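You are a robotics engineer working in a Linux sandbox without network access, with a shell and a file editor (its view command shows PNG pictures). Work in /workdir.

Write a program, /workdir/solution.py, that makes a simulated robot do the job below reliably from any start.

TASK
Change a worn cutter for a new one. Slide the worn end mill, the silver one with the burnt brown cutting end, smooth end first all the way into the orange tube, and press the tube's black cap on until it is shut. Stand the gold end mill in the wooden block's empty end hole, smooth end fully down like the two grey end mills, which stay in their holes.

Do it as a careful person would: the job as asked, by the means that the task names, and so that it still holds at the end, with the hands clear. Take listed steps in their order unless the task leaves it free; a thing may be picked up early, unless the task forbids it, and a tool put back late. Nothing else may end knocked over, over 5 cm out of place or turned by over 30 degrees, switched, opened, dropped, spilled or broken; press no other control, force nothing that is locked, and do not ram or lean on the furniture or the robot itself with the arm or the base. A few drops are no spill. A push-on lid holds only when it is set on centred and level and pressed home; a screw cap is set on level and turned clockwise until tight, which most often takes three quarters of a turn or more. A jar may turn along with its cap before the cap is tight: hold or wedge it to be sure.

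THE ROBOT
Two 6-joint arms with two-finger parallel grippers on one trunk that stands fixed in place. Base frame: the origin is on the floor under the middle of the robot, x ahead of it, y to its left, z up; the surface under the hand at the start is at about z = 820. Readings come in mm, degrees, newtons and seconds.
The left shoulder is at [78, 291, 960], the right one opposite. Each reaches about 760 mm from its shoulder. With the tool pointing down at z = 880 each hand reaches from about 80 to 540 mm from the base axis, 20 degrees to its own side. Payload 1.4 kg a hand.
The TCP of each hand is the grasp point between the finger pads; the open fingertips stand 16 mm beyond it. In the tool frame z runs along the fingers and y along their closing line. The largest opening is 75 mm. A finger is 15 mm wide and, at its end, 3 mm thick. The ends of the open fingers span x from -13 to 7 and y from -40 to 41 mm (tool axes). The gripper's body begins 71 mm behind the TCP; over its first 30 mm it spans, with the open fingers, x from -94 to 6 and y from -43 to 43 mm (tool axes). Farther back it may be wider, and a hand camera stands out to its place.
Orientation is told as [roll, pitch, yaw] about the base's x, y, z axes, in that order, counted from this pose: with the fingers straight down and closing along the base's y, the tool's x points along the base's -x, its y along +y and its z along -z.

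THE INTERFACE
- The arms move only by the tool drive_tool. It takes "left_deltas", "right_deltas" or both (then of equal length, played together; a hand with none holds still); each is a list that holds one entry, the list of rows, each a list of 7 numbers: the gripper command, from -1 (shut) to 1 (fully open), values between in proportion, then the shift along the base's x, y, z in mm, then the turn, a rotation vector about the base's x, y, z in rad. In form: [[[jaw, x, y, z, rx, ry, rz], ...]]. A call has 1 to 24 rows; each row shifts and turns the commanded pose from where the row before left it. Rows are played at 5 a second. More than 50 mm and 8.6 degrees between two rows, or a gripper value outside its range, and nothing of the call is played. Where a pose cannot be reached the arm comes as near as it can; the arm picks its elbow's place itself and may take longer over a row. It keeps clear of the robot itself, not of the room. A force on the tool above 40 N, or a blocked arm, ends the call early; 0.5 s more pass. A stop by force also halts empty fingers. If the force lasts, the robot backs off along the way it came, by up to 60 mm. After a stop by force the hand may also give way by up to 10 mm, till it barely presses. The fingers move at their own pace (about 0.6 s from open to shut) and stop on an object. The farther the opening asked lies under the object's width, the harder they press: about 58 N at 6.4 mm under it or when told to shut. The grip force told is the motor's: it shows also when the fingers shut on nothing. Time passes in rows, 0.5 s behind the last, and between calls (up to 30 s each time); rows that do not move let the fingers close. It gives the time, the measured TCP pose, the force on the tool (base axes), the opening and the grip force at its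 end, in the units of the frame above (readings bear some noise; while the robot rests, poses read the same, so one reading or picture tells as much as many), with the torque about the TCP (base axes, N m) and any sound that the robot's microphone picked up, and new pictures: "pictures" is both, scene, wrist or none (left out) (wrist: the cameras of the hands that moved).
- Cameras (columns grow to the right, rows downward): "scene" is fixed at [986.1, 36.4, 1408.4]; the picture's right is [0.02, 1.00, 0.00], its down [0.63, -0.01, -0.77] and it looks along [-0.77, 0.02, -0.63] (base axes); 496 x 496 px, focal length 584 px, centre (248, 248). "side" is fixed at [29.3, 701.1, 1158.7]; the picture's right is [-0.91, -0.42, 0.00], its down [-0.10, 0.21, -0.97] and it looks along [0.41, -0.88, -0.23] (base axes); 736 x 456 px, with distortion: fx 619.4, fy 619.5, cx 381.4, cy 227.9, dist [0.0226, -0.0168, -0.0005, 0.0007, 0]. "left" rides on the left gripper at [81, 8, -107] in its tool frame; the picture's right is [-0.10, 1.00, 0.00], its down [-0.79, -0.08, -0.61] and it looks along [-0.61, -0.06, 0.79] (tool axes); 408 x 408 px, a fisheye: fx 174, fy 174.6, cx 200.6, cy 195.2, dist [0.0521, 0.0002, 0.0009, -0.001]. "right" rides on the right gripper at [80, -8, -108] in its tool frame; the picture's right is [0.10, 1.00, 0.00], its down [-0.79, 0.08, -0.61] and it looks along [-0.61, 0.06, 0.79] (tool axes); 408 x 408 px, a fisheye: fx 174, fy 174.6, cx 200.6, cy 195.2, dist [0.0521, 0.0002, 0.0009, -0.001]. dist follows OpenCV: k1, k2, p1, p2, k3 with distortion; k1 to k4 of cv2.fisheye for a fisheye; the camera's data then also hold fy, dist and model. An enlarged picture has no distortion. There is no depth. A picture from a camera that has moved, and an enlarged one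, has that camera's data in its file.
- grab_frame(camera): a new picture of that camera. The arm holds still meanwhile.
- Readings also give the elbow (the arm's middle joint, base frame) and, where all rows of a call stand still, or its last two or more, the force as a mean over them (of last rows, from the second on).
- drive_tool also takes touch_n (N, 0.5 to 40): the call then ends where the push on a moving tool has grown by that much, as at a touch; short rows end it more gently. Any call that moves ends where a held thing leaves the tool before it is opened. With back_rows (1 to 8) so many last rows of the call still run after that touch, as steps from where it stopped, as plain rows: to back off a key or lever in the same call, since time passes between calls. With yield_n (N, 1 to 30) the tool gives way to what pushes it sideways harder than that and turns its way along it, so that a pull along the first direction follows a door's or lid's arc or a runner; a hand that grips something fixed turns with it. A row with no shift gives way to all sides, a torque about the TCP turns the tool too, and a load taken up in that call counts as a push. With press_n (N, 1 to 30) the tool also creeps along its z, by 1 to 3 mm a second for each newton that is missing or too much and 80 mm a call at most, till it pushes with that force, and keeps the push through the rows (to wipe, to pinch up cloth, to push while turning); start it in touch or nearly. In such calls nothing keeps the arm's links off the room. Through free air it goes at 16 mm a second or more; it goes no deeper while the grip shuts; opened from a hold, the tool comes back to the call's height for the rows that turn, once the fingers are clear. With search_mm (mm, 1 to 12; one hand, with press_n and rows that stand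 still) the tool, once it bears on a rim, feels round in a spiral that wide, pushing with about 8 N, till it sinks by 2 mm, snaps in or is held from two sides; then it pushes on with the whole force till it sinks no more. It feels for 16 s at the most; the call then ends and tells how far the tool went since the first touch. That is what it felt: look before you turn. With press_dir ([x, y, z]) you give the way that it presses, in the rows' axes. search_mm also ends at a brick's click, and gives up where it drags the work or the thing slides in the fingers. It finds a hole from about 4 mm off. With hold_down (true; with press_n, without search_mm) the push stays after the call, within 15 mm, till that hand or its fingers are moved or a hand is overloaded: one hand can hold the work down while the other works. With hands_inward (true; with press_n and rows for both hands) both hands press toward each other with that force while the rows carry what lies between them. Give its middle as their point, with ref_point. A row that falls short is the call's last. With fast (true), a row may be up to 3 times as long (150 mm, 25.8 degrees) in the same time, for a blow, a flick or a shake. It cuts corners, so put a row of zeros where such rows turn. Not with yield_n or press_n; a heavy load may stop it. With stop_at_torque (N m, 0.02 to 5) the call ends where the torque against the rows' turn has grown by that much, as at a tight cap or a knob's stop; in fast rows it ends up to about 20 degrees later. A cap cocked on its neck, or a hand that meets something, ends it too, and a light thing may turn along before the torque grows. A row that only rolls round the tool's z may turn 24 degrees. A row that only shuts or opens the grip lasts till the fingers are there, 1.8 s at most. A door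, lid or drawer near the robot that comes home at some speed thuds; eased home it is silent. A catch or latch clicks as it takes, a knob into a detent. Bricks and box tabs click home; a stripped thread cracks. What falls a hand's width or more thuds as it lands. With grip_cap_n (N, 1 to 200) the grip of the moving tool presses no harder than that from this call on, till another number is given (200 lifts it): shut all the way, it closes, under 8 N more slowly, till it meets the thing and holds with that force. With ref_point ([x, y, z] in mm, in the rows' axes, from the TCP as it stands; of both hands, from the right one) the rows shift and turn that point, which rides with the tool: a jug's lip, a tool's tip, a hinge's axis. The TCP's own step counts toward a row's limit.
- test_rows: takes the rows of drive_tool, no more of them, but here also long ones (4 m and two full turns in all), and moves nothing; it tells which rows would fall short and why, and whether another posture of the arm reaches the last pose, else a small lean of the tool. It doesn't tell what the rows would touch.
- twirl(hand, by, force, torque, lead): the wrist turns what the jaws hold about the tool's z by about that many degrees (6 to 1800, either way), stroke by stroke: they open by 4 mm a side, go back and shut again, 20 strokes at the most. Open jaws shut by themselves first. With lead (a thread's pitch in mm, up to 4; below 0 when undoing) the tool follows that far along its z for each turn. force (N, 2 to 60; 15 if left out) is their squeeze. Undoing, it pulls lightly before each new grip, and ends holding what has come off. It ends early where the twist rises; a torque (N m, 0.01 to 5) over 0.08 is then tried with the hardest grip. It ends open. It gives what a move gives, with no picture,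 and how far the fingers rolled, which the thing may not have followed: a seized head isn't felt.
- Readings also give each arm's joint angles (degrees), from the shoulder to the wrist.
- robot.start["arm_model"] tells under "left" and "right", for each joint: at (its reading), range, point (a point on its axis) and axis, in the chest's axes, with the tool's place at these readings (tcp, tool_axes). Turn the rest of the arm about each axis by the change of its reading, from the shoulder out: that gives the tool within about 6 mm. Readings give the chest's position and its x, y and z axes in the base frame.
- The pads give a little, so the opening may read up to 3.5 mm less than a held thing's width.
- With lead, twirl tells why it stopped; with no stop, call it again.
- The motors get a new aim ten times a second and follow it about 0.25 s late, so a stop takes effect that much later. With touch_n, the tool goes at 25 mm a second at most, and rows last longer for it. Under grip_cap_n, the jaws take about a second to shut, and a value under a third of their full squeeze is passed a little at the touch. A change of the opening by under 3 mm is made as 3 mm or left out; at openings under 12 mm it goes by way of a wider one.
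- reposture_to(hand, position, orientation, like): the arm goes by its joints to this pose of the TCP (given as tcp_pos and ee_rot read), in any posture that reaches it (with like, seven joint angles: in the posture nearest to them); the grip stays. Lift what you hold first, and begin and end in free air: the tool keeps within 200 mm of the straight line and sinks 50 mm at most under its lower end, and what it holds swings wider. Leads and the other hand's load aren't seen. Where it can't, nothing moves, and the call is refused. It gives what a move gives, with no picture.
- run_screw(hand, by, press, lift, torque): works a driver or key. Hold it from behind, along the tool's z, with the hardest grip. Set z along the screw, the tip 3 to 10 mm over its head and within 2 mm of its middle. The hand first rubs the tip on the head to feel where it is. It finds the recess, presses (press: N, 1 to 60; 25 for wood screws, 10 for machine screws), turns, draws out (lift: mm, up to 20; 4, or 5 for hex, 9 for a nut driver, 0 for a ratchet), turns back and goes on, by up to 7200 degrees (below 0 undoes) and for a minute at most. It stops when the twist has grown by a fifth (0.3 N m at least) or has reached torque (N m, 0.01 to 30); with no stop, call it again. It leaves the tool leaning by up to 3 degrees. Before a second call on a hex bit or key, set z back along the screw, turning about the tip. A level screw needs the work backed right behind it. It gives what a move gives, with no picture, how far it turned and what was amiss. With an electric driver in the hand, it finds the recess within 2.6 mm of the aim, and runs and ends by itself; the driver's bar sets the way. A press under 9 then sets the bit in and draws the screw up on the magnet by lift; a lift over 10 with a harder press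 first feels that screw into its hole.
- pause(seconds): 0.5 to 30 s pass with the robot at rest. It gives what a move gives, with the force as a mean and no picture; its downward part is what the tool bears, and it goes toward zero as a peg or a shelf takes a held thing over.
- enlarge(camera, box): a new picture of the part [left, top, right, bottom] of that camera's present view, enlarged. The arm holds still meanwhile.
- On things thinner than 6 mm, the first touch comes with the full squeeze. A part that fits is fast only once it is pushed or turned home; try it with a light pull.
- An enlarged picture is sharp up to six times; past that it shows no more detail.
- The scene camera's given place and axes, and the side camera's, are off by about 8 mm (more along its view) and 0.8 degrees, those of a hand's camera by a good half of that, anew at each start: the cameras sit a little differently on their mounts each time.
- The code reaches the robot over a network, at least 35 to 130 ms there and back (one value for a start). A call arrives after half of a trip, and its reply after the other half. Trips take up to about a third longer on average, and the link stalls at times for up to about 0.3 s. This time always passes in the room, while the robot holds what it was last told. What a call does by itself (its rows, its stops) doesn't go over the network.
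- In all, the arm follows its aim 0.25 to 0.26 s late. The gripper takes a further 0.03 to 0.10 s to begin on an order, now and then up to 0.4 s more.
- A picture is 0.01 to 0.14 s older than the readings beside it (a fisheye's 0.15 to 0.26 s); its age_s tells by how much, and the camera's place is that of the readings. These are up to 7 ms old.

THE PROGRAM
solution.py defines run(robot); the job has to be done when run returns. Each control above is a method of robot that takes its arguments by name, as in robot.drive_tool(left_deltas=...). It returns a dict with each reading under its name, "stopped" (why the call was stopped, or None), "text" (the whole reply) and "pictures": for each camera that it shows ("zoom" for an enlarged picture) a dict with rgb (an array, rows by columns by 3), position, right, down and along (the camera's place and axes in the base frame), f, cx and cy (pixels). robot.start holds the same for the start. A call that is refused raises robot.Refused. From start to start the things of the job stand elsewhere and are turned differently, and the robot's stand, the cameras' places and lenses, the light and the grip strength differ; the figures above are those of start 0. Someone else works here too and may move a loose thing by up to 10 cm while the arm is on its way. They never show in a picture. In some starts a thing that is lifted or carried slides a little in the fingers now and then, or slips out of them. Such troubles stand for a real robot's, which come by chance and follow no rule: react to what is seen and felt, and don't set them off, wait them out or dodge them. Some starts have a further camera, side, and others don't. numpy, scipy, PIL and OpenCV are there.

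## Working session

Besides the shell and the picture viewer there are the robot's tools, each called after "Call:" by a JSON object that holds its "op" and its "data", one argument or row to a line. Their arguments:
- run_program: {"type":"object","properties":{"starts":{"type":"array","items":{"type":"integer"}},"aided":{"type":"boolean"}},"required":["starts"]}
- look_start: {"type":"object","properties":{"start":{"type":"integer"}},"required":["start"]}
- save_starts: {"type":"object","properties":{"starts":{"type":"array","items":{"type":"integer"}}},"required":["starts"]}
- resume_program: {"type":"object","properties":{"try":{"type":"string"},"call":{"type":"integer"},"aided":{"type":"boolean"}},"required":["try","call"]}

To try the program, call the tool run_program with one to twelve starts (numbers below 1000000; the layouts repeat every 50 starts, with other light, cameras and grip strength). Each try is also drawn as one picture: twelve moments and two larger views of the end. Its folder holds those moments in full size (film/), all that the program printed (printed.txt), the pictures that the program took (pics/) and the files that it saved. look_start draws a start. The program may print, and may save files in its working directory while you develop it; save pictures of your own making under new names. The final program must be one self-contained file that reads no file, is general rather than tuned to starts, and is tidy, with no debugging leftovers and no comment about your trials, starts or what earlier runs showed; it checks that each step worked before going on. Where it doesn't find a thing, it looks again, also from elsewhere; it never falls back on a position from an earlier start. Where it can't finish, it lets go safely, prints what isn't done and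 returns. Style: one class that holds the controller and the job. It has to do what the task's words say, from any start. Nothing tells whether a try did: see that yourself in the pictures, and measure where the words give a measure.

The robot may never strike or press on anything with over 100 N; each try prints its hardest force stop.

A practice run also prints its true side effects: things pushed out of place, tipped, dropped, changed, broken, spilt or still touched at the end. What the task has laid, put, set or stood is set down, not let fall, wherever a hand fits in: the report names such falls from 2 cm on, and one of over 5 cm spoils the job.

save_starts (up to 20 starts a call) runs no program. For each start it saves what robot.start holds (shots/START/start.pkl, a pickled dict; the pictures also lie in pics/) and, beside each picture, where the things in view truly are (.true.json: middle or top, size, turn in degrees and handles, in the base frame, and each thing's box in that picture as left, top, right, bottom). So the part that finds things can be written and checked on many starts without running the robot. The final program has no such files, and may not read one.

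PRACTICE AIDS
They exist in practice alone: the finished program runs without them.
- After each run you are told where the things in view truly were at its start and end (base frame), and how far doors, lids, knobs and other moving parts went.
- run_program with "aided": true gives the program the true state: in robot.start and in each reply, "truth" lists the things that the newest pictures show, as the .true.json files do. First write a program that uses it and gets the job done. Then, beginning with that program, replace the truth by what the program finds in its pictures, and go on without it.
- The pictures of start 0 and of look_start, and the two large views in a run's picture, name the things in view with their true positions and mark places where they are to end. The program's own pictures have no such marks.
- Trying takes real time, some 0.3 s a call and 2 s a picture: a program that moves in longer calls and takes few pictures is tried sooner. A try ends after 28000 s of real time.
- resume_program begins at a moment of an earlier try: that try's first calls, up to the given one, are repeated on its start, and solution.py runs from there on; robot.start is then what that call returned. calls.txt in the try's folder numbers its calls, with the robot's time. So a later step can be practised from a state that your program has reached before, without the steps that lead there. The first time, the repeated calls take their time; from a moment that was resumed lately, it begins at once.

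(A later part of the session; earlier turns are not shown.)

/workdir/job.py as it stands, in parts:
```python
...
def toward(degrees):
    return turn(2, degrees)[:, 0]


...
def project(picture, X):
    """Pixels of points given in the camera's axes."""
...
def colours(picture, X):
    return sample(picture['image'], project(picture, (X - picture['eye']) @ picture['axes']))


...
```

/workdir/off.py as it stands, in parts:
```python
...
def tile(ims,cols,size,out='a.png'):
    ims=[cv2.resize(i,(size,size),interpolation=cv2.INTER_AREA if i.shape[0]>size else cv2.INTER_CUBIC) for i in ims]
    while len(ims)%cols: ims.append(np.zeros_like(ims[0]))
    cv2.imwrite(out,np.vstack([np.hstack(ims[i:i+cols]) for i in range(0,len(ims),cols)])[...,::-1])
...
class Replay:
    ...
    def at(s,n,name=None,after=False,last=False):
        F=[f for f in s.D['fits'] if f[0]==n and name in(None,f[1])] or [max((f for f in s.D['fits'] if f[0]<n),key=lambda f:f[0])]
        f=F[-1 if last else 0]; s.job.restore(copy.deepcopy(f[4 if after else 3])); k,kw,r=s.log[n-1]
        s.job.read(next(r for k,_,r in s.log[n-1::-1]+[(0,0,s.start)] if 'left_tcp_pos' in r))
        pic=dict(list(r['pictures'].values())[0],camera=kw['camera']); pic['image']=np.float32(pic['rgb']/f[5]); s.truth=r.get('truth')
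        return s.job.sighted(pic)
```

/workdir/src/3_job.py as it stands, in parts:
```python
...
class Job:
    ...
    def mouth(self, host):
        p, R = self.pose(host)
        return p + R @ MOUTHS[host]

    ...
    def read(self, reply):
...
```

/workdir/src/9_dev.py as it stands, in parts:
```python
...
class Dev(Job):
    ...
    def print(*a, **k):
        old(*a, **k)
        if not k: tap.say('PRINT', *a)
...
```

```bash
cd /workdir && sed -n 480,830p src/3_job.py
```

```text
            raise Setback(f"not found on the bench: {', '.join(missing)}")

    # ----- Moving -----

    def play(self, hand, aims, stride=35, rest=2, **options):
        """Sends an arm's aim through joint angles, and then lets it come to rest."""
        arm = self.arms[hand]
        rows = []
        for aim in np.clip(aims, LOWER - 3, UPPER):
            for count in itertools.count(1):
                poses = [forward(hand, q) for q in np.linspace(arm.aim, aim, count + 1)]
                steps = np.array([[*(b[0] - a[0]), *twist_between(a[1], b[1])] for a, b in zip(poses, poses[1:])])
                if np.linalg.norm(steps.reshape(-1, 2, 3) / [[stride], [0.13]], axis=2).max() <= 1:
                    break
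            rows += steps.tolist()
            arm.aim = aim
        rows = [[float(np.clip(arm.opening / 37.5 - 1, -1, 1)), *row] for row in rows + [[0.0] * 6] * rest]
        for start in range(0, len(rows), 24):
            reply = self.robot.drive_tool(**{f'{hand}_deltas': [rows[start:start + 24]]}, **options)
            self.read(reply)
            self.snapped |= 'snap' in reply['text']
            short = 'out of reach' in reply['text']
            if reply['stopped'] or short:
                arm.aim = arm.q
            if arm.load and arm.width < 2 * SIZES[arm.load][0] - 5:
                name, arm.load = arm.load, None
                self.ground(name, known=False)
                raise Setback(f'the fingers have lost the {name}')
            if reply['stopped']:
                raise Setback(f"the {hand} arm was stopped: {reply['stopped']}")
            if short:
                break
        return reply

    def joints(self, hand, p, R):
        """What the joints read when the tool truly has a pose."""
        return inverse(hand, p, R) - self.posture(hand) + self.arms[hand].q

    def droop(self, hand, q):
        """How far the aim has to lie beyond these joint angles to bear the arm and its load."""
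        arm = self.arms[hand]
        if arm.load not in MILLS:
            return arm.sag
        p, R = forward(hand, q)
        held = self.bodies[arm.load]
        return arm.sag + preload(hand, q, p + R @ (held.p + held.R[:, 2] * MILL_LENGTH / 2), MILL_WEIGHT * UP)

    def follow(self, hand, poses, stride=35):
        """Moves the tool through true poses, leading each joint that moves by what its friction holds back."""
        path = np.array([self.arms[hand].q] + [self.joints(hand, *within_reach(hand, *pose)) for pose in poses])
        ways = np.clip(np.diff(path, axis=0) / 0.06, -1, 1)
        self.play(hand, [q + self.droop(hand, q) + way * band(hand, q) for q, way in zip(path[1:], ways)], stride)
        if np.linalg.norm(self.pose(hand)[0] - poses[-1][0]) > 35:
            raise Setback(f'the {hand} hand did not get where it was sent')

    def glide(self, hand, p, R=None, stride=20):
        """Moves the tool along a straight line."""
        start, axes = self.pose(hand)
        twist = np.zeros(3) if R is None else twist_between(axes, R)
        count = int(max(np.linalg.norm(p - start) / stride, np.linalg.norm(twist) / 0.1)) + 1
        shares = np.arange(1, count + 1) / count
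        self.follow(hand, [(start + t * (p - start), spin(t * twist) @ axes) for t in shares], 40)

    def raised(self, hand, p, R):
        """A place for the tool, lifted until the hand and its load pass over everything on the bench."""
        points = [TIPS, CORNERS]
        if self.arms[hand].load:
            held = self.bodies[self.arms[hand].load]
            points.append(held.p + SURFACES[self.arms[hand].load] @ held.R.T)
        return p + UP * max(TRAVEL - p[2] - (np.vstack(points) @ R[2]).min(), 0)

    def rise(self, hand):
        p, R = self.pose(hand)
        top = self.raised(hand, p, R)
        if top[2] > p[2] + 6:
            self.glide(hand, top)

    def travel(self, hand, p, R):
        """Goes straight up, across by the joints (round the rack with the arm folded), and straight down to a pose."""
        self.rise(hand)
        self.arms[hand].sag = np.zeros(6)
        top = self.raised(hand, p, R)
        start, end = self.posture(hand), inverse(hand, *within_reach(hand, top, R))
        for stops in ([start, end], [start, inverse(hand, *folded(hand, -25 * SIDE[hand])), end]):
            poses = [forward(hand, q) for a, b in zip(stops, stops[1:])
                     for q in np.linspace(a, b, int(np.abs(b - a).max() / 4) + 2)[1:]]
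            if min(rack_gap(*pose) for pose in poses) > 0:
                break
        self.follow(hand, [(self.raised(hand, *pose), pose[1]) for pose in poses])
        if top[2] > p[2] + 1:
            self.glide(hand, p, R)

    def park(self, hand):
        p, R = folded(hand, 40 * SIDE[hand])
        if np.linalg.norm(self.pose(hand)[0] - p) > 30:
            self.travel(hand, p, R)
            self.anchor(hand)

    def anchor(self, hand):
        """Tells the robot an arm's aim outright, so that the rows that follow start exactly from it."""
        q = self.arms[hand].aim
        p, R = forward(hand, q)
        angles = Rotation.from_matrix(R @ DOWN_POSE).as_euler('xyz', degrees=True)
        with contextlib.suppress(self.robot.Refused):
            self.read(self.robot.reposture_to(hand=hand, position=p.tolist(), orientation=angles.tolist(),
                                              like=np.insert(q, 2, 0).tolist()))

    def settle(self, hand, p, R, tolerance=2.0):
        """Brings the tool to a pose close by, with a dying sway that frees the joints from their friction."""
        arm = self.arms[hand]
        target = self.joints(hand, *within_reach(hand, p, R))
        for _ in range(3):
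            aim = target + self.droop(hand, target)
            self.play(hand, [aim + k * band(hand, aim) for k in DITHER])
            now, axes = self.pose(hand)
            if np.linalg.norm(now - p) < tolerance and np.linalg.norm(twist_between(axes, R)) < np.radians(1):
                break
            arm.sag = arm.sag + 0.5 * np.clip(target - arm.q, -2, 2)

    def open_to(self, hand, opening, **options):
        self.arms[hand].opening = opening
        return self.play(hand, [self.arms[hand].aim], **options)

    # ----- Planning -----

    def joint_room(self, hand, p, R):
        """How many degrees a tool pose leaves to the joints' limits; the hand also has to clear the trunk and the rack."""
        q = self.joints(hand, p, R)
        return min((q - LOWER).min(), (UPPER - q).min(), (p - R @ [44, 0, 166.3])[0] - 200, rack_gap(p, R))

    def obstacles(self, *ignored):
        poses = {name: self.pose(name) for name in SIZES if name not in ignored and self.bodies[name].known}
        return np.vstack([np.zeros(3)] + [p + SURFACES[name] @ R.T for name, (p, R) in poses.items()])

    def ease(self, hand, p, R, opening, points, descent=35):
        """How comfortably a hand comes straight down to a pose: the least room of its joints and round it."""
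        room = min(self.joint_room(hand, p, R), self.joint_room(hand, p + descent * UP, R) + 2)
        if room > 0:
            room = min(room, self.joint_room(hand, *within_reach(hand, p + max(descent + 10, 130) * UP, R)) + 8)
        if room <= 0:
            return room - 50
        near = points[np.linalg.norm((points - p)[:, :2], axis=1) < 190]
        lifts = np.arange(0, 100, 12)[:, None, None] * UP
        gap = hand_gap((near - p - lifts) @ R, opening).min(initial=50)
        over_table = p[2] + (CORNERS @ R[2]).min() - TABLE
        return min(room, 12, 0.6 * gap, 0.6 * over_table) + 0.05 * min(room, 25) + 0.05 * min(gap, 40)

    def placing(self, hand, name, held_p, held_R):
        """The ease and heading of the best way for a hand to lower a thing, held like this, into its host."""
        mouth, depth = self.mouth(HOSTS[name]), min(DEPTHS[name], MILL_LENGTH - 14)
        points = self.obstacles(name) if name == 'gold' else self.obstacles(name, 'tube', 'worn')
        plans = []
        for off in range(-60, 61, 10):
            heading = bearing(mouth - root(hand)) + off
            p, R = upright_pose(held_p, held_R, mouth - depth * UP, heading)
            plans.append((self.ease(hand, p, R, 2 * SIZES[name][0] + 17, points, depth + 22) - abs(off) / 25, heading))
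        return max(plans)

    def grips(self, name):
        """The grips with which a thing can go into its host, each with the ease of putting it there."""
        if name == 'cap':
            options = itertools.product(SIDE, [0], [None], (12, 20, 28, 36), [48])
        else:
            options = itertools.product(SIDE, [MILL_LENGTH - (3 if name == 'worn' else 8)], [0], (-20, -25, -30), [28])
        grips = []
        for hand, along, heading, tilt, opening in options:
            grip = SimpleNamespace(hand=hand, along=along, heading=heading or 0, tilt=tilt, opening=opening)
            p, R = resting(name, np.zeros(3), 0)
            tcp, axes = grip_pose(name, p, R, grip)
            grip.ease = self.placing(hand, name, (p - tcp) @ axes, axes.T @ R)[0]
            if name == 'cap':
                grip.ease -= tilt / 10 + np.linalg.norm(self.mouth('tube') - root(hand)) / 100 - 6
                grips += [SimpleNamespace(**{**vars(grip), 'heading': h}) for h in range(-150, 151, 15)]
            else:
                grips.append(grip)
        return [grip for grip in grips if grip.ease > max(other.ease for other in grips) - 6]

    def best_grip(self, name, p, R, grips, points):
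        """The ease of the best of these grips on a thing at a pose, and that grip."""
        def ease(grip):
            tcp, axes = grip_pose(name, p, R, grip)
            picking = self.ease(grip.hand, tcp, axes, grip.opening, points)
            askew = abs(inverse(grip.hand, tcp, axes)[5]) / 100
            return weakest(picking, grip.ease) - askew
        return max(((ease(grip), grip) for grip in grips), key=lambda pair: pair[0])

    def turning(self, name, grips):
        """The best way to lay a mill so that one of these grips can take it: its ease, a grip, and the new pose."""
        points, centre = self.obstacles(name), self.middle(name)
        firsts = []
        for hand, along, heading, tilt in itertools.product(SIDE, (5, 12, 27, 42, 57, 72, 78), (0, 180), (-20, 12, 22, 34, 46)):
            grip = SimpleNamespace(hand=hand, along=along, heading=heading, tilt=tilt, opening=26)
            grip.ease = self.ease(hand, *grip_pose(name, *self.pose(name), grip), grip.opening, points)
            grip.ease *= 1 - abs(along - 42) / 180
            firsts.append(grip)
        firsts = sorted(firsts, key=lambda grip: -grip.ease)[:8]
        best = (-np.inf, None, None)
        for shift, yaw in itertools.product(itertools.product((0, 45, -45, 90, -90), repeat=2), range(0, 360, 15)):
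            spot = centre + [*shift, 0]
            if not BENCH[0, 0] + 85 < spot[0] < self.middle('block')[0] - 100 or abs(spot[1]) > 200:
                continue
            p, R = resting(name, spot, yaw)
            bound = min(thing_gap(name, (points - p) @ R).min() / 2, 13) - np.hypot(*shift) / 60
            if weakest(firsts[0].ease, bound) <= best[0]:
                continue
            bound = min(bound, self.best_grip(name, p, R, grips, points)[0] - np.hypot(*shift) / 60)
            for grip in firsts:
                if weakest(grip.ease, bound) > best[0]:
                    laying = self.ease(grip.hand, *grip_pose(name, p, R, grip), grip.opening, points)
                    best = max(best, (weakest(grip.ease, min(bound, laying)), grip, (p, R)), key=lambda plan: plan[0])
        return best

    # ----- Handling -----

    def pick(self, name, grip):
        """Takes a thing up from the table. Gives False if a last look shows that things have changed."""
        hand, arm = grip.hand, self.arms[grip.hand]
        self.park(OTHER[hand])
        arm.opening = grip.opening + 20
        planned, R = grip_pose(name, *self.pose(name), grip)
        planned_ease = self.ease(hand, planned, R, grip.opening, self.obstacles(name))
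        self.travel(hand, self.raised(hand, planned, R), R)
        if name not in self.survey('scene') + self.survey(hand) and not self.hidden(hand, name):
            raise Setback(f'the {name} is not where it was')
        for height in (30, 0):
            p, R = grip_pose(name, *self.pose(name), grip)
            if np.linalg.norm(p - planned) > 25 or \
                    self.ease(hand, p, R, grip.opening, self.obstacles(name)) < min(planned_ease - 2, 4):
                self.rise(hand)
                return False
            if height:
                arm.opening = grip.opening
                self.glide(hand, p + height * UP, R)
                self.settle(hand, p + height * UP, R, 2.5)
                self.unsettle(name, 1.5, 2.5)
                if not (self.inspect(hand, [name]) or self.hidden(hand, name) and self.seen_aside(hand, name)):
                    self.rise(hand)
                    self.unsettle(name, 3, 4)
                    self.survey('scene')
                    return False
        self.reach_down(hand, p, R)
        self.unsettle(name, 0.5, 1)
        self.inspect(hand, [name])
        self.open_to(hand, 0, rest=6, grip_cap_n=200 if name in MILLS else 22)
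        if abs(arm.width - 2 * SIZES[name][0] + 1.5) > 3:
            self.open_to(hand, grip.opening)
            raise Setback(f'the fingers did not get the {name}')
        arm.load, arm.grip = name, grip
        self.put(name, hand, *self.pose(name), [1.5, 0.3, 1.5, 0.5, 2, 0.5])
        self.centre_in_fingers(name)
        self.glide(hand, self.pose(hand)[0] + 15 * UP, R, 5)
        return True

    def seen_aside(self, hand, name):
        """Has the other cameras look at a thing that is hidden from a hand's own, which only takes its bearings."""
        self.watch(OTHER[hand], self.middle(name))
        seen = self.survey(hand) + self.survey('scene') + self.survey(OTHER[hand])
        self.park(OTHER[hand])
        return name in seen

    def centre_in_fingers(self, name):
        held = self.bodies[name]
        held.p[1], axis = 0, held.R[:, 2]
        held.R = spin(np.cross(axis, unit(axis * [1, 0, 1]))) @ held.R

    def reach_down(self, hand, p, R):
        """Lowers the fingers' ends lightly onto the table."""
        self.glide(hand, p + 1.5 * UP, R, 5)
        if self.pose(hand)[0][2] > p[2] + 3:
            self.glide(hand, p - 0.5 * UP, R, 5)

    def lay(self, hand, p, R):
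        """Lays a hand's load on the table at a pose, and lifts the hand away."""
        arm = self.arms[hand]
        tcp, axes = grip_pose(arm.load, p, R, arm.grip)
        self.travel(hand, self.raised(hand, tcp, axes), axes)
        self.survey('scene')
        self.survey(hand)
        points = self.obstacles(arm.load)
        if thing_gap(arm.load, (points - p) @ R).min() < 6 or self.ease(hand, tcp, axes, arm.grip.opening, points) < 1:
            raise Setback('there is no room to lay it down')
        self.glide(hand, tcp + 20 * UP, axes)
        self.settle(hand, tcp + 20 * UP, axes, 3)
        self.reach_down(hand, tcp, axes)
        name, arm.load = arm.load, None
        self.ground(name, known=True)
        for opening in (arm.width + 5, arm.grip.opening):
            self.open_to(hand, opening)
        self.glide(hand, tcp + 25 * UP, axes, 6)
        self.rise(hand)

    def fetch(self, name):
        """Takes a thing up so that it can go into its host; a mill that lies wrong for that is turned round first."""
        for _ in range(6):
            grips = self.grips(name)
            ease, grip = self.best_grip(name, *self.pose(name), grips, self.obstacles(name))
            pose = None
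            if name in MILLS and ease < 6:
                turning = self.turning(name, grips)
                if turning[0] > ease + 2:
                    ease, grip, pose = turning
            if ease < 0:
                raise Setback(f'no hand can get at the {name}')
            if self.pick(name, grip):
                if pose is None:
                    return grip.hand
                self.lay(grip.hand, *pose)
                self.survey(grip.hand)
        raise Setback(f'the {name} could not be taken up')

    def watch(self, hand, point):
        """Points an idle hand's camera at a place where the other hand works, if there is room for that."""
        tcp, axes = self.pose(OTHER[hand])
        for off, out in itertools.product((0, 15, 30), (440, 380, 320, 260, 200)):
            p = root(hand) + out * toward(bearing(point - root(hand)) + off * SIDE[hand]) + 60 * UP
            R = leaning(bearing(point - p), 55)
            points = p + np.vstack([TIPS, CORNERS]) @ R.T - tcp
            gap = min(hand_gap((points + drop * UP) @ axes, 75).min() for drop in (0, 50, 100))
            if gap > 70 and np.linalg.norm((p - point)[:2]) > 150 and self.joint_room(hand, p, R) > 3:
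                self.arms[hand].opening = 75
                return self.travel(hand, p, R)

    def seen_together(self, name, point, size):
        """Measures a thing and its host with every camera that has them in view. Tells whether both were seen."""
        pair = [HOSTS[name], name]
        cameras = [camera for camera in (*SIDE, 'scene') if self.in_view(camera, point)]
        return set(pair) <= {seen for camera in cameras for seen in self.inspect(camera, pair, point, size)}

    def measure(self, name):
        """Measures a held thing against its host."""
        self.loosen(name, [0.4, 0.05, 0.4, 0.1, 0.5, 0.1])
        self.unsettle(HOSTS[name], 0.3, 0.1)
        return self.seen_together(name, self.mouth(HOSTS[name]) + (5 if name == 'gold' else -5) * UP, 52)

    def measure_grip(self, hand, name):
        """Measures how a thing sits in the fingers, where it may have slid."""
        for spread in ([0.5, 0.05, 0.5, 0.1, 1, 0.1], [5, 0, 5, 0, 8, 0]):
            self.loosen(name, spread)
            if self.inspect(hand, [name], self.middle(name), 55):
                return
        raise Setback(f'the {name} has shifted in the fingers')

    def sunk(self, name):
        """How far a thing's foot is below its host's mouth."""
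        return self.mouth(HOSTS[name])[2] - self.pose(name)[0][2]

    def hover_pose(self, hand, name, heading, height):
        """The pose from which the shoulder alone lowers a held thing by a height, upright, onto its host's mouth."""
        held, mouth = self.bodies[name], self.mouth(HOSTS[name])
        q = inverse(hand, *upright_pose(held.p, held.R, mouth, heading))
        q[1] += height / jacobian(hand, q, mouth)[2, 1]
```

```bash
cd /workdir && sed -n 830,1110p src/3_job.py; cat off.py tr.sh v.py t_picks.py t_calls.py
```

```text
        q[1] += height / jacobian(hand, q, mouth)[2, 1]
        return forward(hand, q)

    def landing(self, hand, name):
        """Where the shoulder alone would set a held thing's foot down, from the mouth, and how the joints move that."""
        foot = self.pose(name)[0]
        J = jacobian(hand, self.posture(hand), foot)
        along_fall = np.column_stack([np.eye(2), -J[:2, 1] / J[2, 1]])
        return along_fall @ (foot - self.mouth(HOSTS[name])), along_fall @ J

    def trim(self, hand, name, goal, tolerance):
        """Brings the landing place to a goal with the wrist alone, whose friction lets it make the finest steps."""
        arm, wrist = self.arms[hand], [3, 4, 5]
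        for _ in range(14):
            place, J = self.landing(hand, name)
            if np.linalg.norm(goal - place) < tolerance:
                break
            change = np.zeros(6)
            change[wrist] = np.linalg.pinv(J[:, wrist]) @ (goal - place)
            aim = arm.aim + 0.7 * change
            sway = band(hand, aim) * np.isin(np.arange(6), wrist)
            self.play(hand, [aim + k * sway for k in DITHER])

    def dip(self, hand, name, depth):
        """Lowers a held thing with the shoulder alone. Tells whether it went in rather than bearing on the rim."""
        arm, start = self.arms[hand], self.sunk(name)
        rate = -jacobian(hand, self.posture(hand), self.pose(name)[0])[2, 1]
        aim, slipping = arm.aim.copy(), (arm.q + self.droop(hand, arm.q) + band(hand, arm.q))[1]
        aim[1] = max(aim[1], slipping)
        for _ in range(24):
            due = start + rate * (aim[1] - slipping)
            if self.sunk(name) > depth or due > max(self.sunk(name), 0) + 6:
                break
            aim[1] += 2 / rate
            self.play(hand, [aim], rest=1)
        return self.sunk(name) > 3

    def approach(self, hand, name):
        """Brings a held thing over its host, with the other hand looking on. Gives the hand's heading."""
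        held, host = self.bodies[name], HOSTS[name]
        self.rise(hand)
        self.measure_grip(hand, name)
        for _ in range(3):
            mouth = self.mouth(host)
            ease, heading = self.placing(hand, name, held.p, held.R)
            if ease < 0:
                raise Setback(f'the {name} cannot be brought to the {host}')
            self.park(OTHER[hand])
            p, R = upright_pose(held.p, held.R, mouth + 30 * UP, heading)
            self.travel(hand, self.raised(hand, p, R), R)
            self.watch(OTHER[hand], mouth)
            if host not in self.survey('scene') + self.survey(OTHER[hand]) + self.survey(hand):
                break
            if host == 'block' and self.bodies[host].certainty < 0.4:
                raise Setback('it is not clear which end hole is empty')
            self.measure_grip(hand, name)
            shift = np.linalg.norm(self.mouth(host) - mouth)
            if shift < 15 and self.placing(hand, name, held.p, held.R)[0] > ease - 3:
                p, R = self.hover_pose(hand, name, heading, 22)
                self.glide(hand, p, R)
                self.settle(hand, p, R, 3)
                if self.measure(name):
                    return heading
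                self.rise(hand)
        raise Setback(f'the {host} is not where it was')

    def align(self, hand, name, goal):
        """Measures and trims until a held thing would land at a goal. Gives False if it or its host is not seen."""
        tolerance = 1.0 if name == 'worn' else 0.3
        for _ in range(3):
            if not self.measure(name):
                return False
            if np.linalg.norm(self.landing(hand, name)[0] - goal) < 1.4 * tolerance:
                break
            self.trim(hand, name, goal, tolerance)
        return True

    def engage(self, hand, name):
        """Starts a held thing into its host's mouth; where it meets the rim, it is lifted, measured and tried again."""
        goals = [np.zeros(2)] * 3 + [0.8 * toward(angle)[:2] for angle in range(0, 360, 72)]
        for _ in range(3):
            heading = self.approach(hand, name)
            while goals:
                self.settle(hand, *self.hover_pose(hand, name, heading, 10))
                if not self.align(hand, name, goals[0]):
                    break
                if self.dip(hand, name, CAP_SEAT - 4.5 if name == 'cap' else 5):
                    return
                self.glide(hand, *self.hover_pose(hand, name, heading, 14), 4)
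                goals.pop(0)
            if not goals:
                break
        raise Setback(f'the {name} does not go into the {HOSTS[name]}')

    def release(self, hand):
        """Lets go of a thing in its host, and lifts the hand away."""
        arm = self.arms[hand]
        name, width, arm.load = arm.load, arm.width, None
        self.seat(name)
        for more in (5, 10, 18):
            self.open_to(hand, width + more, grip_cap_n=200)
        p, R = self.pose(hand)
        self.glide(hand, p + 25 * UP, R, 5)
        self.rise(hand)

    def insert(self, name):
        """Fetches a mill, lowers it smooth end first into its host as far as the fingers can go, and lets it go."""
        hand, held, host = self.fetch(name), self.bodies[name], HOSTS[name]
        self.engage(hand, name)
        heading = bearing(self.pose(hand)[1][:, 1]) - 90
        for _ in range(3):
            p, R = self.pose(hand)
            room = p[2] + (TIPS @ R[2]).min() - self.mouth(host)[2] - 2.5
            depth = min(DEPTHS[name], self.sunk(name) + room)
            if self.sunk(name) > depth - 1.5:
                break
            self.glide(hand, *upright_pose(held.p, held.R, self.mouth(host) - depth * UP, heading), 4)
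        if self.sunk(name) < 0.6 * DEPTHS[name]:
            raise Setback(f'the {name} sticks in the {host}')
        self.release(hand)

    def press(self, hand, tip):
        """Pushes straight down with a point of the tool, harder and harder until the cap snaps shut."""
        arm, (p, R) = self.arms[hand], self.pose(hand)
        start, across = p + R @ tip, np.zeros(3)
        for force in (1, 2, 3, *range(4, 28, 2)):
            p, axes = self.pose(hand)
            now = p + axes @ tip
            drift = (now - start) * [1, 1, 0]
            if self.snapped or np.linalg.norm(drift) > 12:
                break
            across -= 0.06 * drift
            q = self.joints(hand, now - drift - R @ tip, R)
            self.play(hand, [q + arm.sag + preload(hand, self.posture(hand), now, across - force * UP)], rest=1)
        q = self.joints(hand, np.append(start[:2], now[2]) - R @ tip, R)
        self.play(hand, np.linspace(arm.aim, q + arm.sag, 7)[1:])

    def press_with_fingertips(self):
        """Presses the cap home from above with shut fingers."""
        top = self.pose('cap')[0] + CAP_HEIGHT * UP
        plans = []
        for hand, tilt in itertools.product(SIDE, range(8, 50, 2)):
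            R = leaning(bearing(top - root(hand)), tilt)
            p = top - R @ TIPS[0]
            lever = abs(np.degrees(jacobian(hand, inverse(hand, p, R), top)[2, 3]))
            plans.append((min(self.joint_room(hand, p + 25 * UP, R), 10) * 20 - lever, hand, tilt))
        _, hand, tilt = max(plans)
        arm, R = self.arms[hand], leaning(bearing(top - root(hand)), tilt)
        self.park(OTHER[hand])
        arm.opening = 50
        self.travel(hand, top + 35 * UP - R @ TIPS[0], R)
        self.watch(OTHER[hand], top)
        arm.opening = 0
        for height in (22, 14):
            self.depth('cap')
            self.settle(hand, self.pose('cap')[0] + (CAP_HEIGHT + height) * UP - R @ TIPS[0], R)
        self.depth('cap')
        top = self.pose('cap')[0] + CAP_HEIGHT * UP
        self.glide(hand, top + UP - R @ TIPS[0], R, 2)
        self.press(hand, TIPS[0])
        self.glide(hand, top + 25 * UP - R @ TIPS[0], R, 5)

    def depth(self, name):
        """Measures how deep the cap or the gold mill sits in its host."""
        host = HOSTS[name]
        self.unsettle(host, 2, 0.5)
        self.loosen(name, [0.3, 0.3, 1, 0.7, 0.7, 0])
        if not self.seen_together(name, self.mouth(host) + (15 if host == 'block' else -35) * UP, 72):
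            self.ground(name, known=False)
            raise Setback(f'the {name} is not seen in the {host}')
        return self.sunk(name)

    # ----- The job -----

    def prepare(self):
        """Clears the view, finds the things, and has each camera measure its fingers and its arm's errors."""
        for hand in SIDE:
            self.arms[hand].opening = 75
            self.glide(hand, *folded(hand, bearing(self.pose(hand)[0] - root(hand))), stride=30)
            self.park(hand)
        self.survey('scene')
        for hand, s in SIDE.items():
            p, R = root(hand) + 330 * toward(-35 * s) + 70 * UP, leaning(-35 * s, 12)
            self.travel(hand, p, R)
            self.settle(hand, p, R, 4)
            if not self.inspect(hand, [f'{hand} fingers'], self.pose(hand)[0], 55):
                raise Setback(f'the {hand} camera does not see its fingers')
            self.survey('scene')
            self.travel(hand, p, leaning(-35 * s, 40))
            self.survey(hand)
            self.travel(hand, root(hand) + 430 * toward(-35 * s) + 40 * UP, leaning(-35 * s + 25, 25))
            self.survey(hand)
            self.park(hand)
        if not all(self.bodies[name].known for name in SIZES):
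            self.search()

    def stow_worn_mill(self):
        if self.bodies['worn'].holder == 'tube':
            return
        self.insert('worn')
        if not self.tube_filled():
            self.ground('worn', known=False)
            raise Setback('the worn mill is not seen in the tube')

    def shut_tube(self):
        cap = self.bodies['cap']
        if cap.holder != 'tube':
            hand = self.fetch('cap')
            self.snapped = False
            self.engage(hand, 'cap')
            self.press(hand, cap.p + CAP_HEIGHT * cap.R[:, 2])
            self.release(hand)
        elif not self.snapped:
            self.press_with_fingertips()
        if self.depth('cap') < CAP_SEAT - 4 or not self.snapped:
            raise Setback('the cap did not snap shut')

    def stand_gold_mill(self):
        if self.bodies['gold'].holder != 'block':
            self.insert('gold')
        if self.depth('gold') < HOLE_DEPTH - 2.5:
            raise Setback('the gold mill is not fully down')

    def clear_hands(self):
        """Lays down what a hand holds, and parks both hands."""
        for hand, arm in self.arms.items():
            if not arm.load and not arm.opening:
                self.open_to(hand, 48, grip_cap_n=200)
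            self.rise(hand)
        for hand in sorted(SIDE, key=lambda hand: bool(self.arms[hand].load)):
            if self.arms[hand].load:
                self.survey('scene')
                self.lay(hand, *self.bare_spot(hand))
            self.park(hand)

    def bare_spot(self, hand):
        """The easiest pose in which a hand can lay its load on the table."""
        arm, spots = self.arms[hand], []
        points = self.obstacles(arm.load)
        for x, y, yaw in itertools.product(range(360, 540, 40), range(-160, 161, 40), range(0, 360, 30)):
            p, R = resting(arm.load, (x, y), yaw)
            ease = self.ease(hand, *grip_pose(arm.load, p, R, arm.grip), arm.grip.opening, points)
            spots.append((min(ease, thing_gap(arm.load, (points - p) @ R).min() / 3), (p, R)))
        return max(spots, key=lambda spot: spot[0])[1]

    def persist(self, step, look=True):
        """Does a step; after a setback the hands are cleared, the things sought anew, and the step begun again."""
        for attempt in range(8):
            try:
                if attempt and look:
                    self.clear_hands()
                    self.search()
                step()
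                return True
            except (Setback, self.robot.Refused) as setback:
                print(f'Setback: {setback}.')
        return False

    def run(self):
        steps = [(self.prepare, 'finding the things'),
                 (self.stow_worn_mill, 'stowing the worn end mill in the tube'),
                 (self.shut_tube, 'shutting the tube'),
                 (self.stand_gold_mill, 'standing the gold end mill in the block')]
        while steps and self.persist(steps[0][0]):
            steps.pop(0)
        undone = [words for _, words in steps]
        if not self.persist(self.clear_hands, look=False):
            undone.append('clearing the hands')
        if not undone and not self.persist(self.search):
            undone.append('confirming that the shut tube and the block still stand')
        print(f"Not done: {'; '.join(undone)}." if undone else 'Done.')


def run(robot):
    Job(robot).run()
import pickle,json,time,glob,sys,re
from job import *
np.set_printoptions(precision=1,suppress=True,linewidth=220)
TRUE={'tube':'end mill tube','cap':'tube cap','block':'end mill block','worn':'worn 12 mm end mill','gold':'12 mm end mill'}
def tile(ims,cols,size,out='a.png'):
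    ims=[cv2.resize(i,(size,size),interpolation=cv2.INTER_AREA if i.shape[0]>size else cv2.INTER_CUBIC) for i in ims]
    while len(ims)%cols: ims.append(np.zeros_like(ims[0]))
    cv2.imwrite(out,np.vstack([np.hstack(ims[i:i+cols]) for i in range(0,len(ims),cols)])[...,::-1])
class Fake:
    def __init__(s,i):
        s.start=pickle.load(open(f'shots/{i}/start.pkl','rb')); s.true={}
        for f in glob.glob(f'shots/{i}/pics/*.true.json'):
            J=json.load(open(f)); J=J if isinstance(J,list) else J['things']
            for t in J:
                if t['name']=='fourth block hole': s.true['block']=np.array(t['top'])+[0,57,10]
                for k,n in TRUE.items():
                    if t['name']==n and (k!='gold' or t['tilt']>80): s.true[k]=np.array(t['centre'])
    def grab_frame(s,camera): return dict(pictures={camera:s.start['pictures'][camera]})
    def enlarge(s,camera,box):
        p=dict(s.start['pictures'][camera]); k=496/(box[2]-box[0]); p['rgb']=cv2.resize(p['rgb'][box[1]:box[3],box[0]:box[2]],(496,496),interpolation=cv2.INTER_CUBIC)
        p['f']*=k; p['cx']=(p['cx']-box[0]+.5)*k-.5; p['cy']=(p['cy']-box[1]+.5)*k-.5; return dict(pictures={'zoom':p})
STARTS=list(range(30))+list(range(50,70))
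def true_job(i):
    r=Fake(i); j=Job(r)
    for k,c in r.true.items(): j.put(k,None,*resting(k,c,{'block':90,'gold':180,'worn':180}.get(k,0)),np.zeros(6)); j.bodies[k].known=True
    return j
def drawn(j,pic,names,k=2):
    im=cv2.resize(pic['rgb'],None,fx=k,fy=k,interpolation=cv2.INTER_CUBIC); j.sighted(pic)
    for n in names:
        e,_=j.edges(pic,n); p,R=j.pose(n)
        for a in project(pic,(p+e[:,:3]@R.T-pic['eye'])@pic['axes']): cv2.circle(im,tuple(((a+.5)*k*4-2).astype(int)),5,(0,255,0),-1,cv2.LINE_AA,2)
    return im
class Replay:
    "a logged run"
    def __init__(s,run):
        s.D=pickle.load(open(glob.glob(f'runs/{run}*/log.pkl')[0],'rb')); s.start=s.D['start']; s.log=s.D['log']
        s.job=Job(s)
    def grab_frame(s,camera): return next(r for k,kw,r in s.log if k=='grab_frame' and kw['camera']==camera)
    def at(s,n,name=None,after=False,last=False):
        F=[f for f in s.D['fits'] if f[0]==n and name in(None,f[1])] or [max((f for f in s.D['fits'] if f[0]<n),key=lambda f:f[0])]
        f=F[-1 if last else 0]; s.job.restore(copy.deepcopy(f[4 if after else 3])); k,kw,r=s.log[n-1]
        s.job.read(next(r for k,_,r in s.log[n-1::-1]+[(0,0,s.start)] if 'left_tcp_pos' in r))
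        pic=dict(list(r['pictures'].values())[0],camera=kw['camera']); pic['image']=np.float32(pic['rgb']/f[5]); s.truth=r.get('truth')
        return s.job.sighted(pic)
#!/bin/bash
for d in runs/$1*; do echo "== $d $(tail -1 $d/trace.txt | cut -d' ' -f1-2)"; grep -E "${2:-PICK|LAY|DIP|DEPTH|heard|PRINT|short|FILLED|adopt.*True}" $d/trace.txt | sed -E "s/\{'hand': '(.)[a-z]*', 'along': ([0-9]+)[.0]*, 'heading': (-?[0-9]+), 'tilt': (-?[0-9]+).*/\1 \2 \3 \4/; s/ +/ /g; s/ [0-9]+s\]/]/" | grep -v "560. 0." | cut -c1-110 | head -${3:-45} | tr '\n' ';'; echo; done
# v.py run cols size n[:name[:crop]] ...   (draws the state after the fits)
from off import *
R=Replay(sys.argv[1]); ims=[]
for a in sys.argv[4:]:
    n,*rest=a.split(':'); n=int(n); name=rest[0] if rest and rest[0] else None
    pic=R.at(n,name,after=len(rest)<3,last=len(rest)<3); j=R.job
    names=[name] if name else [k for k in SIZES if j.bodies[k].known]
    im=drawn(j,pic,names,3)
    if len(rest)>1 and rest[1]:
        u,v=(project(pic,(j.middle(name)-pic['eye'])@pic['axes'])*3).astype(int); h=int(rest[1])*3; im=cv2.copyMakeBorder(im,h,h,h,h,0)[max(v,0):max(v,0)+2*h,max(u,0):max(u,0)+2*h]
    im=cv2.resize(im,(int(sys.argv[3]),)*2,interpolation=cv2.INTER_AREA); cv2.putText(im,a,(5,20),0,.7,(255,255,0),2); ims.append(im)
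tile(ims,int(sys.argv[2]),int(sys.argv[3]))
from off import *
rows=[]
for d in sorted(sum([glob.glob(f'runs/{a}*') for a in sys.argv[1:]],[])):
    try: R=Replay(d[5:]+'/../'+d[5:]) 
    except Exception as e: print(d,e); continue
    T=open(d+'/trace.txt').read().split('\n'); picks=[]
    for l in T:
        m=re.match(r"\[(\d+) \d+s\] PICK (\w+) (.*)",l)
        if m:
            g=re.findall(r"-?\d+",m[3]) ; last=(m[2],m[3][10] if m[3][0]=='{' else m[3][0],[x for x in re.findall(r"(?<![\.\d])-?\d+",m[3])][:3])
        m=re.match(r"\[(\d+) \d+s\]  picked True",l)
        if m: picks.append([int(m[1]),*last,None])
        m=re.match(r"\[(\d+) \d+s\] PRINT Setback: the fingers have lost",l)
        if m:
            n=int(m[1])
            if picks and picks[-1][-1] is None and not any(re.match(r"\[(\d+) \d+s\] PICK",x) and picks[-1][0]<int(re.match(r"\[(\d+)",x)[1])<n for x in T): picks[-1][-1]=n
            else: picks.append([n,*last,n])
    out=[]
    for n,name,hand,g,lost in picks:
        h={'l':'left','r':'right'}[hand]; r=next(x[2] for x in R.log[n-2::-1] if h+'_tcp_pos' in x[2]); s=f"{name[0]}{hand}{g[0]}/{g[2]}"
        if lost: s+=f"*LOST+{lost-n}@{next(x[2] for x in R.log[lost-1::-1] if h+'_tcp_pos' in x[2])[h+'_tcp_pos'][2]-r[h+'_tcp_pos'][2]:.0f}"
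        out.append(s)
    print(d[5:],f"f{r[h+'_finger_force']:.0f}",' '.join(out))
from off import *
R=Replay(sys.argv[1])
for rng in sys.argv[2:]:
  a,b=map(int,rng.split('-'))
  for n in range(a,b+1):
    k,kw,r=R.log[n-1]
    if k=='drive_tool':
        h='left' if 'left_deltas' in kw else 'right'; rows=np.array(kw[h+'_deltas'][0])
        print(n,h[0],len(rows),f'jaw{rows[0,0]:.2f}',rows[:,1:4].sum(0),'t',r['time_s'],np.array(r[h+'_tcp_pos']),np.array(r[h+'_ee_rot']),'w',r[h+'_grip_width'],'f',r[h+'_finger_force'],'F',np.array(r[h+'_wrist_force']),(r['stopped'] or '')[:60],*[l for l in r['text'].split('\n') if 'heard' in l])
    else: print(n,k,kw.get('camera',''))
  print()
```

```bash
cd /workdir && export OMP_NUM_THREADS=1 && python - <<'E'
s=open('off.py').read()
s=s.replace("glob.glob(f'runs/{run}*/log.pkl')[0]","(glob.glob(f'runs/{run}/log.pkl') or glob.glob(f'runs/{run}*/log.pkl'))[0]")
open('off.py','w').write(s)
E
ls runs | tail -30; for r in 4 14 26 18 1 11 5 21 17 23 13 19; do echo $r $(grep FILLED runs/026_start$r/trace.txt | head -4 | tr '\n' ';'); done
```

```text
020_start3
021_start0
021_start3
022_start0
022_start9
023_start0
023_start22
023_start9
024_start20
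024_start9
025_start11
025_start17
025_start18
025_start23
025_start25
025_start4
025_start5
025_start6
026_start1
026_start11
026_start13
026_start14
026_start17
026_start18
026_start19
026_start21
026_start23
026_start26
026_start4
026_start5
4 [112 198s] FILLED False 0.47 elev 60;[119 211s] FILLED False 0.46 elev 61;[178 374s] FILLED False 0.46 elev 60;[238 536s] FILLED False 0.47 elev 61;
14 [131 241s] FILLED False 0.43 elev 55;[140 257s] FILLED False 0.42 elev 56;[202 450s] FILLED False 0.44 elev 55;[262 637s] FILLED False 0.41 elev 55;
26 [132 256s] FILLED False 0.35 elev 45;[140 271s] FILLED False 0.38 elev 46;[200 441s] FILLED False 0.36 elev 47;[261 610s] FILLED False 0.38 elev 46;
18 [90 180s] FILLED False 0.61 elev 53;[173 338s] FILLED False 0.35 elev 53;[182 355s] FILLED True 0.32 elev 53;
1 [147 268s] FILLED True 0.31 elev 56;
11 [163 284s] FILLED True 0.32 elev 59;
5 [116 221s] FILLED True 0.26 elev 60;
21
17 [153 292s] FILLED True 0.15 elev 58;
23 [312 489s] FILLED True 0.22 elev 61;
13 [196 374s] FILLED True 0.12 elev 59;
19 [114 208s] FILLED True 0.18 elev 59;
```

```bash
cd /workdir && export OMP_NUM_THREADS=1 && cat > t_f2.py <<'E'
from off import *
ims=[]
for a in sys.argv[1:]:
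    run,n=a.split(':'); R=Replay(run); pic=R.at(int(n),'tube',after=True,last=True); j=R.job
    u,v=project(pic,(j.mouth('tube')-pic['eye'])@pic['axes']).astype(int); h=int(16*pic['f']/np.linalg.norm(j.mouth('tube')-pic['eye']))
    im=cv2.copyMakeBorder(pic['rgb'],h,h,h,h,0)[v:v+2*h,u:u+2*h]; im=cv2.resize(im,(220,220),interpolation=cv2.INTER_CUBIC); cv2.putText(im,a[4:],(3,14),0,.5,(0,255,0),1); ims.append(im)
tile(ims,4,220)
E
python t_f2.py 026_start4:112 026_start14:131 026_start26:132 026_start18:90 026_start18:173 026_start1:147 026_start11:163 026_start5:116 026_start17:153 026_start23:312 026_start13:196 026_start19:114
```

```text
(no output)
```

View /workdir/a.png

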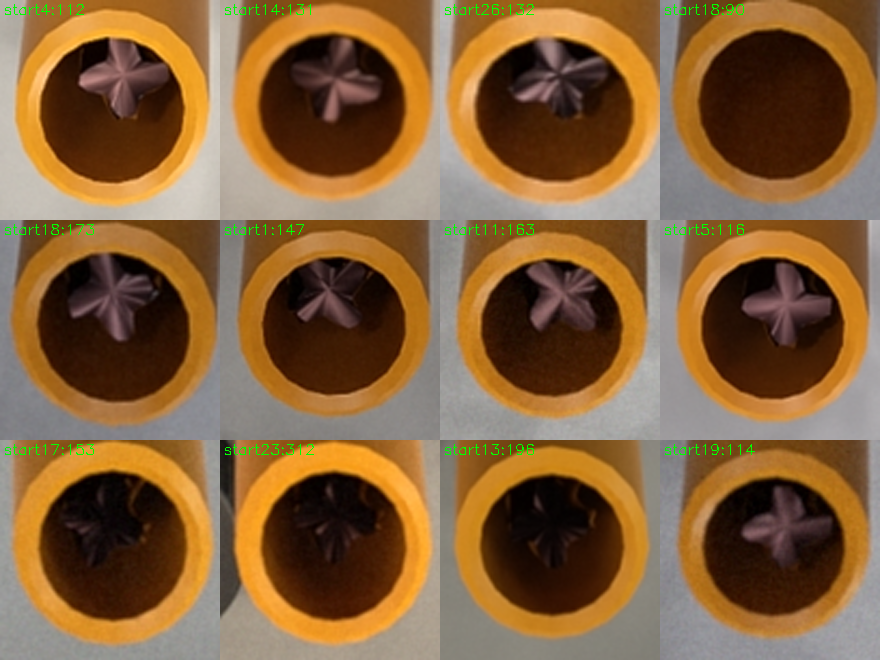

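```bash
cd /workdir && export OMP_NUM_THREADS=1 && cat > t_f3.py <<'E'
from off import *
for d in sorted(glob.glob('runs/02[3-9]*')+glob.glob('runs/03*')):
    T=open(d+'/trace.txt').read(); ns=re.findall(r"\[(\d+) \d+s\] FILLED",T)[:3]
    if not ns: continue
    R=Replay(d[5:]); out=[]
    for n in ns:
        pic=R.at(int(n),'tube',after=True,last=True); j=R.job
        spots=j.mouth('tube')+[r*toward(a) for r in (1.5,3,4.5,6,7) for a in range(0,360,15)]
        c=colours(pic,spots); q=(c[:,2]+.05)/(c[:,0]+.05)
        out.append(f"{n}: {np.percentile(q,(10,50,85,95)).round(2).tolist()} red {np.median(c[:,0]):.2f}")
    print(d[5:],*out)
E
python t_f3.py
```

```text
024_start20 122: [0.11, 0.12, 0.48, 0.59] red 0.56
024_start9 111: [0.11, 0.13, 0.57, 0.65] red 0.53
025_start11 115: [0.12, 0.14, 0.6, 0.68] red 0.53
025_start17 92: [0.11, 0.14, 0.63, 0.75] red 0.53
025_start18 76: [0.96, 0.98, 1.0, 1.01] red 0.43 79: [0.1, 0.12, 0.13, 0.14] red 0.50 133: [0.97, 0.99, 1.0, 1.01] red 0.64
025_start23 118: [0.12, 0.16, 0.64, 0.75] red 0.44
025_start25 114: [0.11, 0.14, 0.61, 0.67] red 0.52
025_start4 49: [0.11, 0.12, 0.12, 0.13] red 0.53 91: [0.1, 0.11, 0.12, 0.13] red 0.53 132: [0.1, 0.11, 0.12, 0.13] red 0.53
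025_start5 118: [0.14, 0.43, 1.0, 1.0] red 1.02 119: [0.13, 0.43, 1.0, 1.0] red 1.03 123: [0.11, 0.14, 0.16, 0.19] red 0.46
025_start6 110: [0.12, 0.17, 0.68, 0.77] red 0.43 111: [0.12, 0.17, 0.68, 0.78] red 0.43 114: [0.09, 0.13, 0.16, 0.19] red 0.44
026_start1 147: [0.12, 0.17, 0.64, 0.73] red 0.45
026_start11 163: [0.14, 0.23, 0.7, 0.74] red 0.36
026_start13 196: [0.15, 0.27, 0.61, 0.71] red 0.25
026_start14 131: [0.15, 0.23, 0.67, 0.72] red 0.36 140: [0.15, 0.24, 0.66, 0.73] red 0.36 202: [0.15, 0.24, 0.66, 0.72] red 0.37
026_start17 153: [0.15, 0.23, 0.66, 0.71] red 0.29
026_start18 90: [0.11, 0.13, 0.16, 0.18] red 0.42 173: [0.14, 0.22, 0.72, 0.75] red 0.37 182: [0.14, 0.22, 0.71, 0.75] red 0.36
026_start19 114: [0.15, 0.3, 0.71, 0.74] red 0.35
026_start23 312: [0.15, 0.27, 0.61, 0.67] red 0.24
026_start26 132: [0.14, 0.2, 0.73, 0.77] red 0.38 140: [0.13, 0.2, 0.72, 0.78] red 0.39 200: [0.14, 0.21, 0.72, 0.77] red 0.38
026_start4 112: [0.15, 0.2, 0.71, 0.76] red 0.40 119: [0.15, 0.2, 0.71, 0.76] red 0.40 178: [0.15, 0.2, 0.72, 0.76] red 0.41
026_start5 116: [0.15, 0.25, 0.72, 0.74] red 0.39
```

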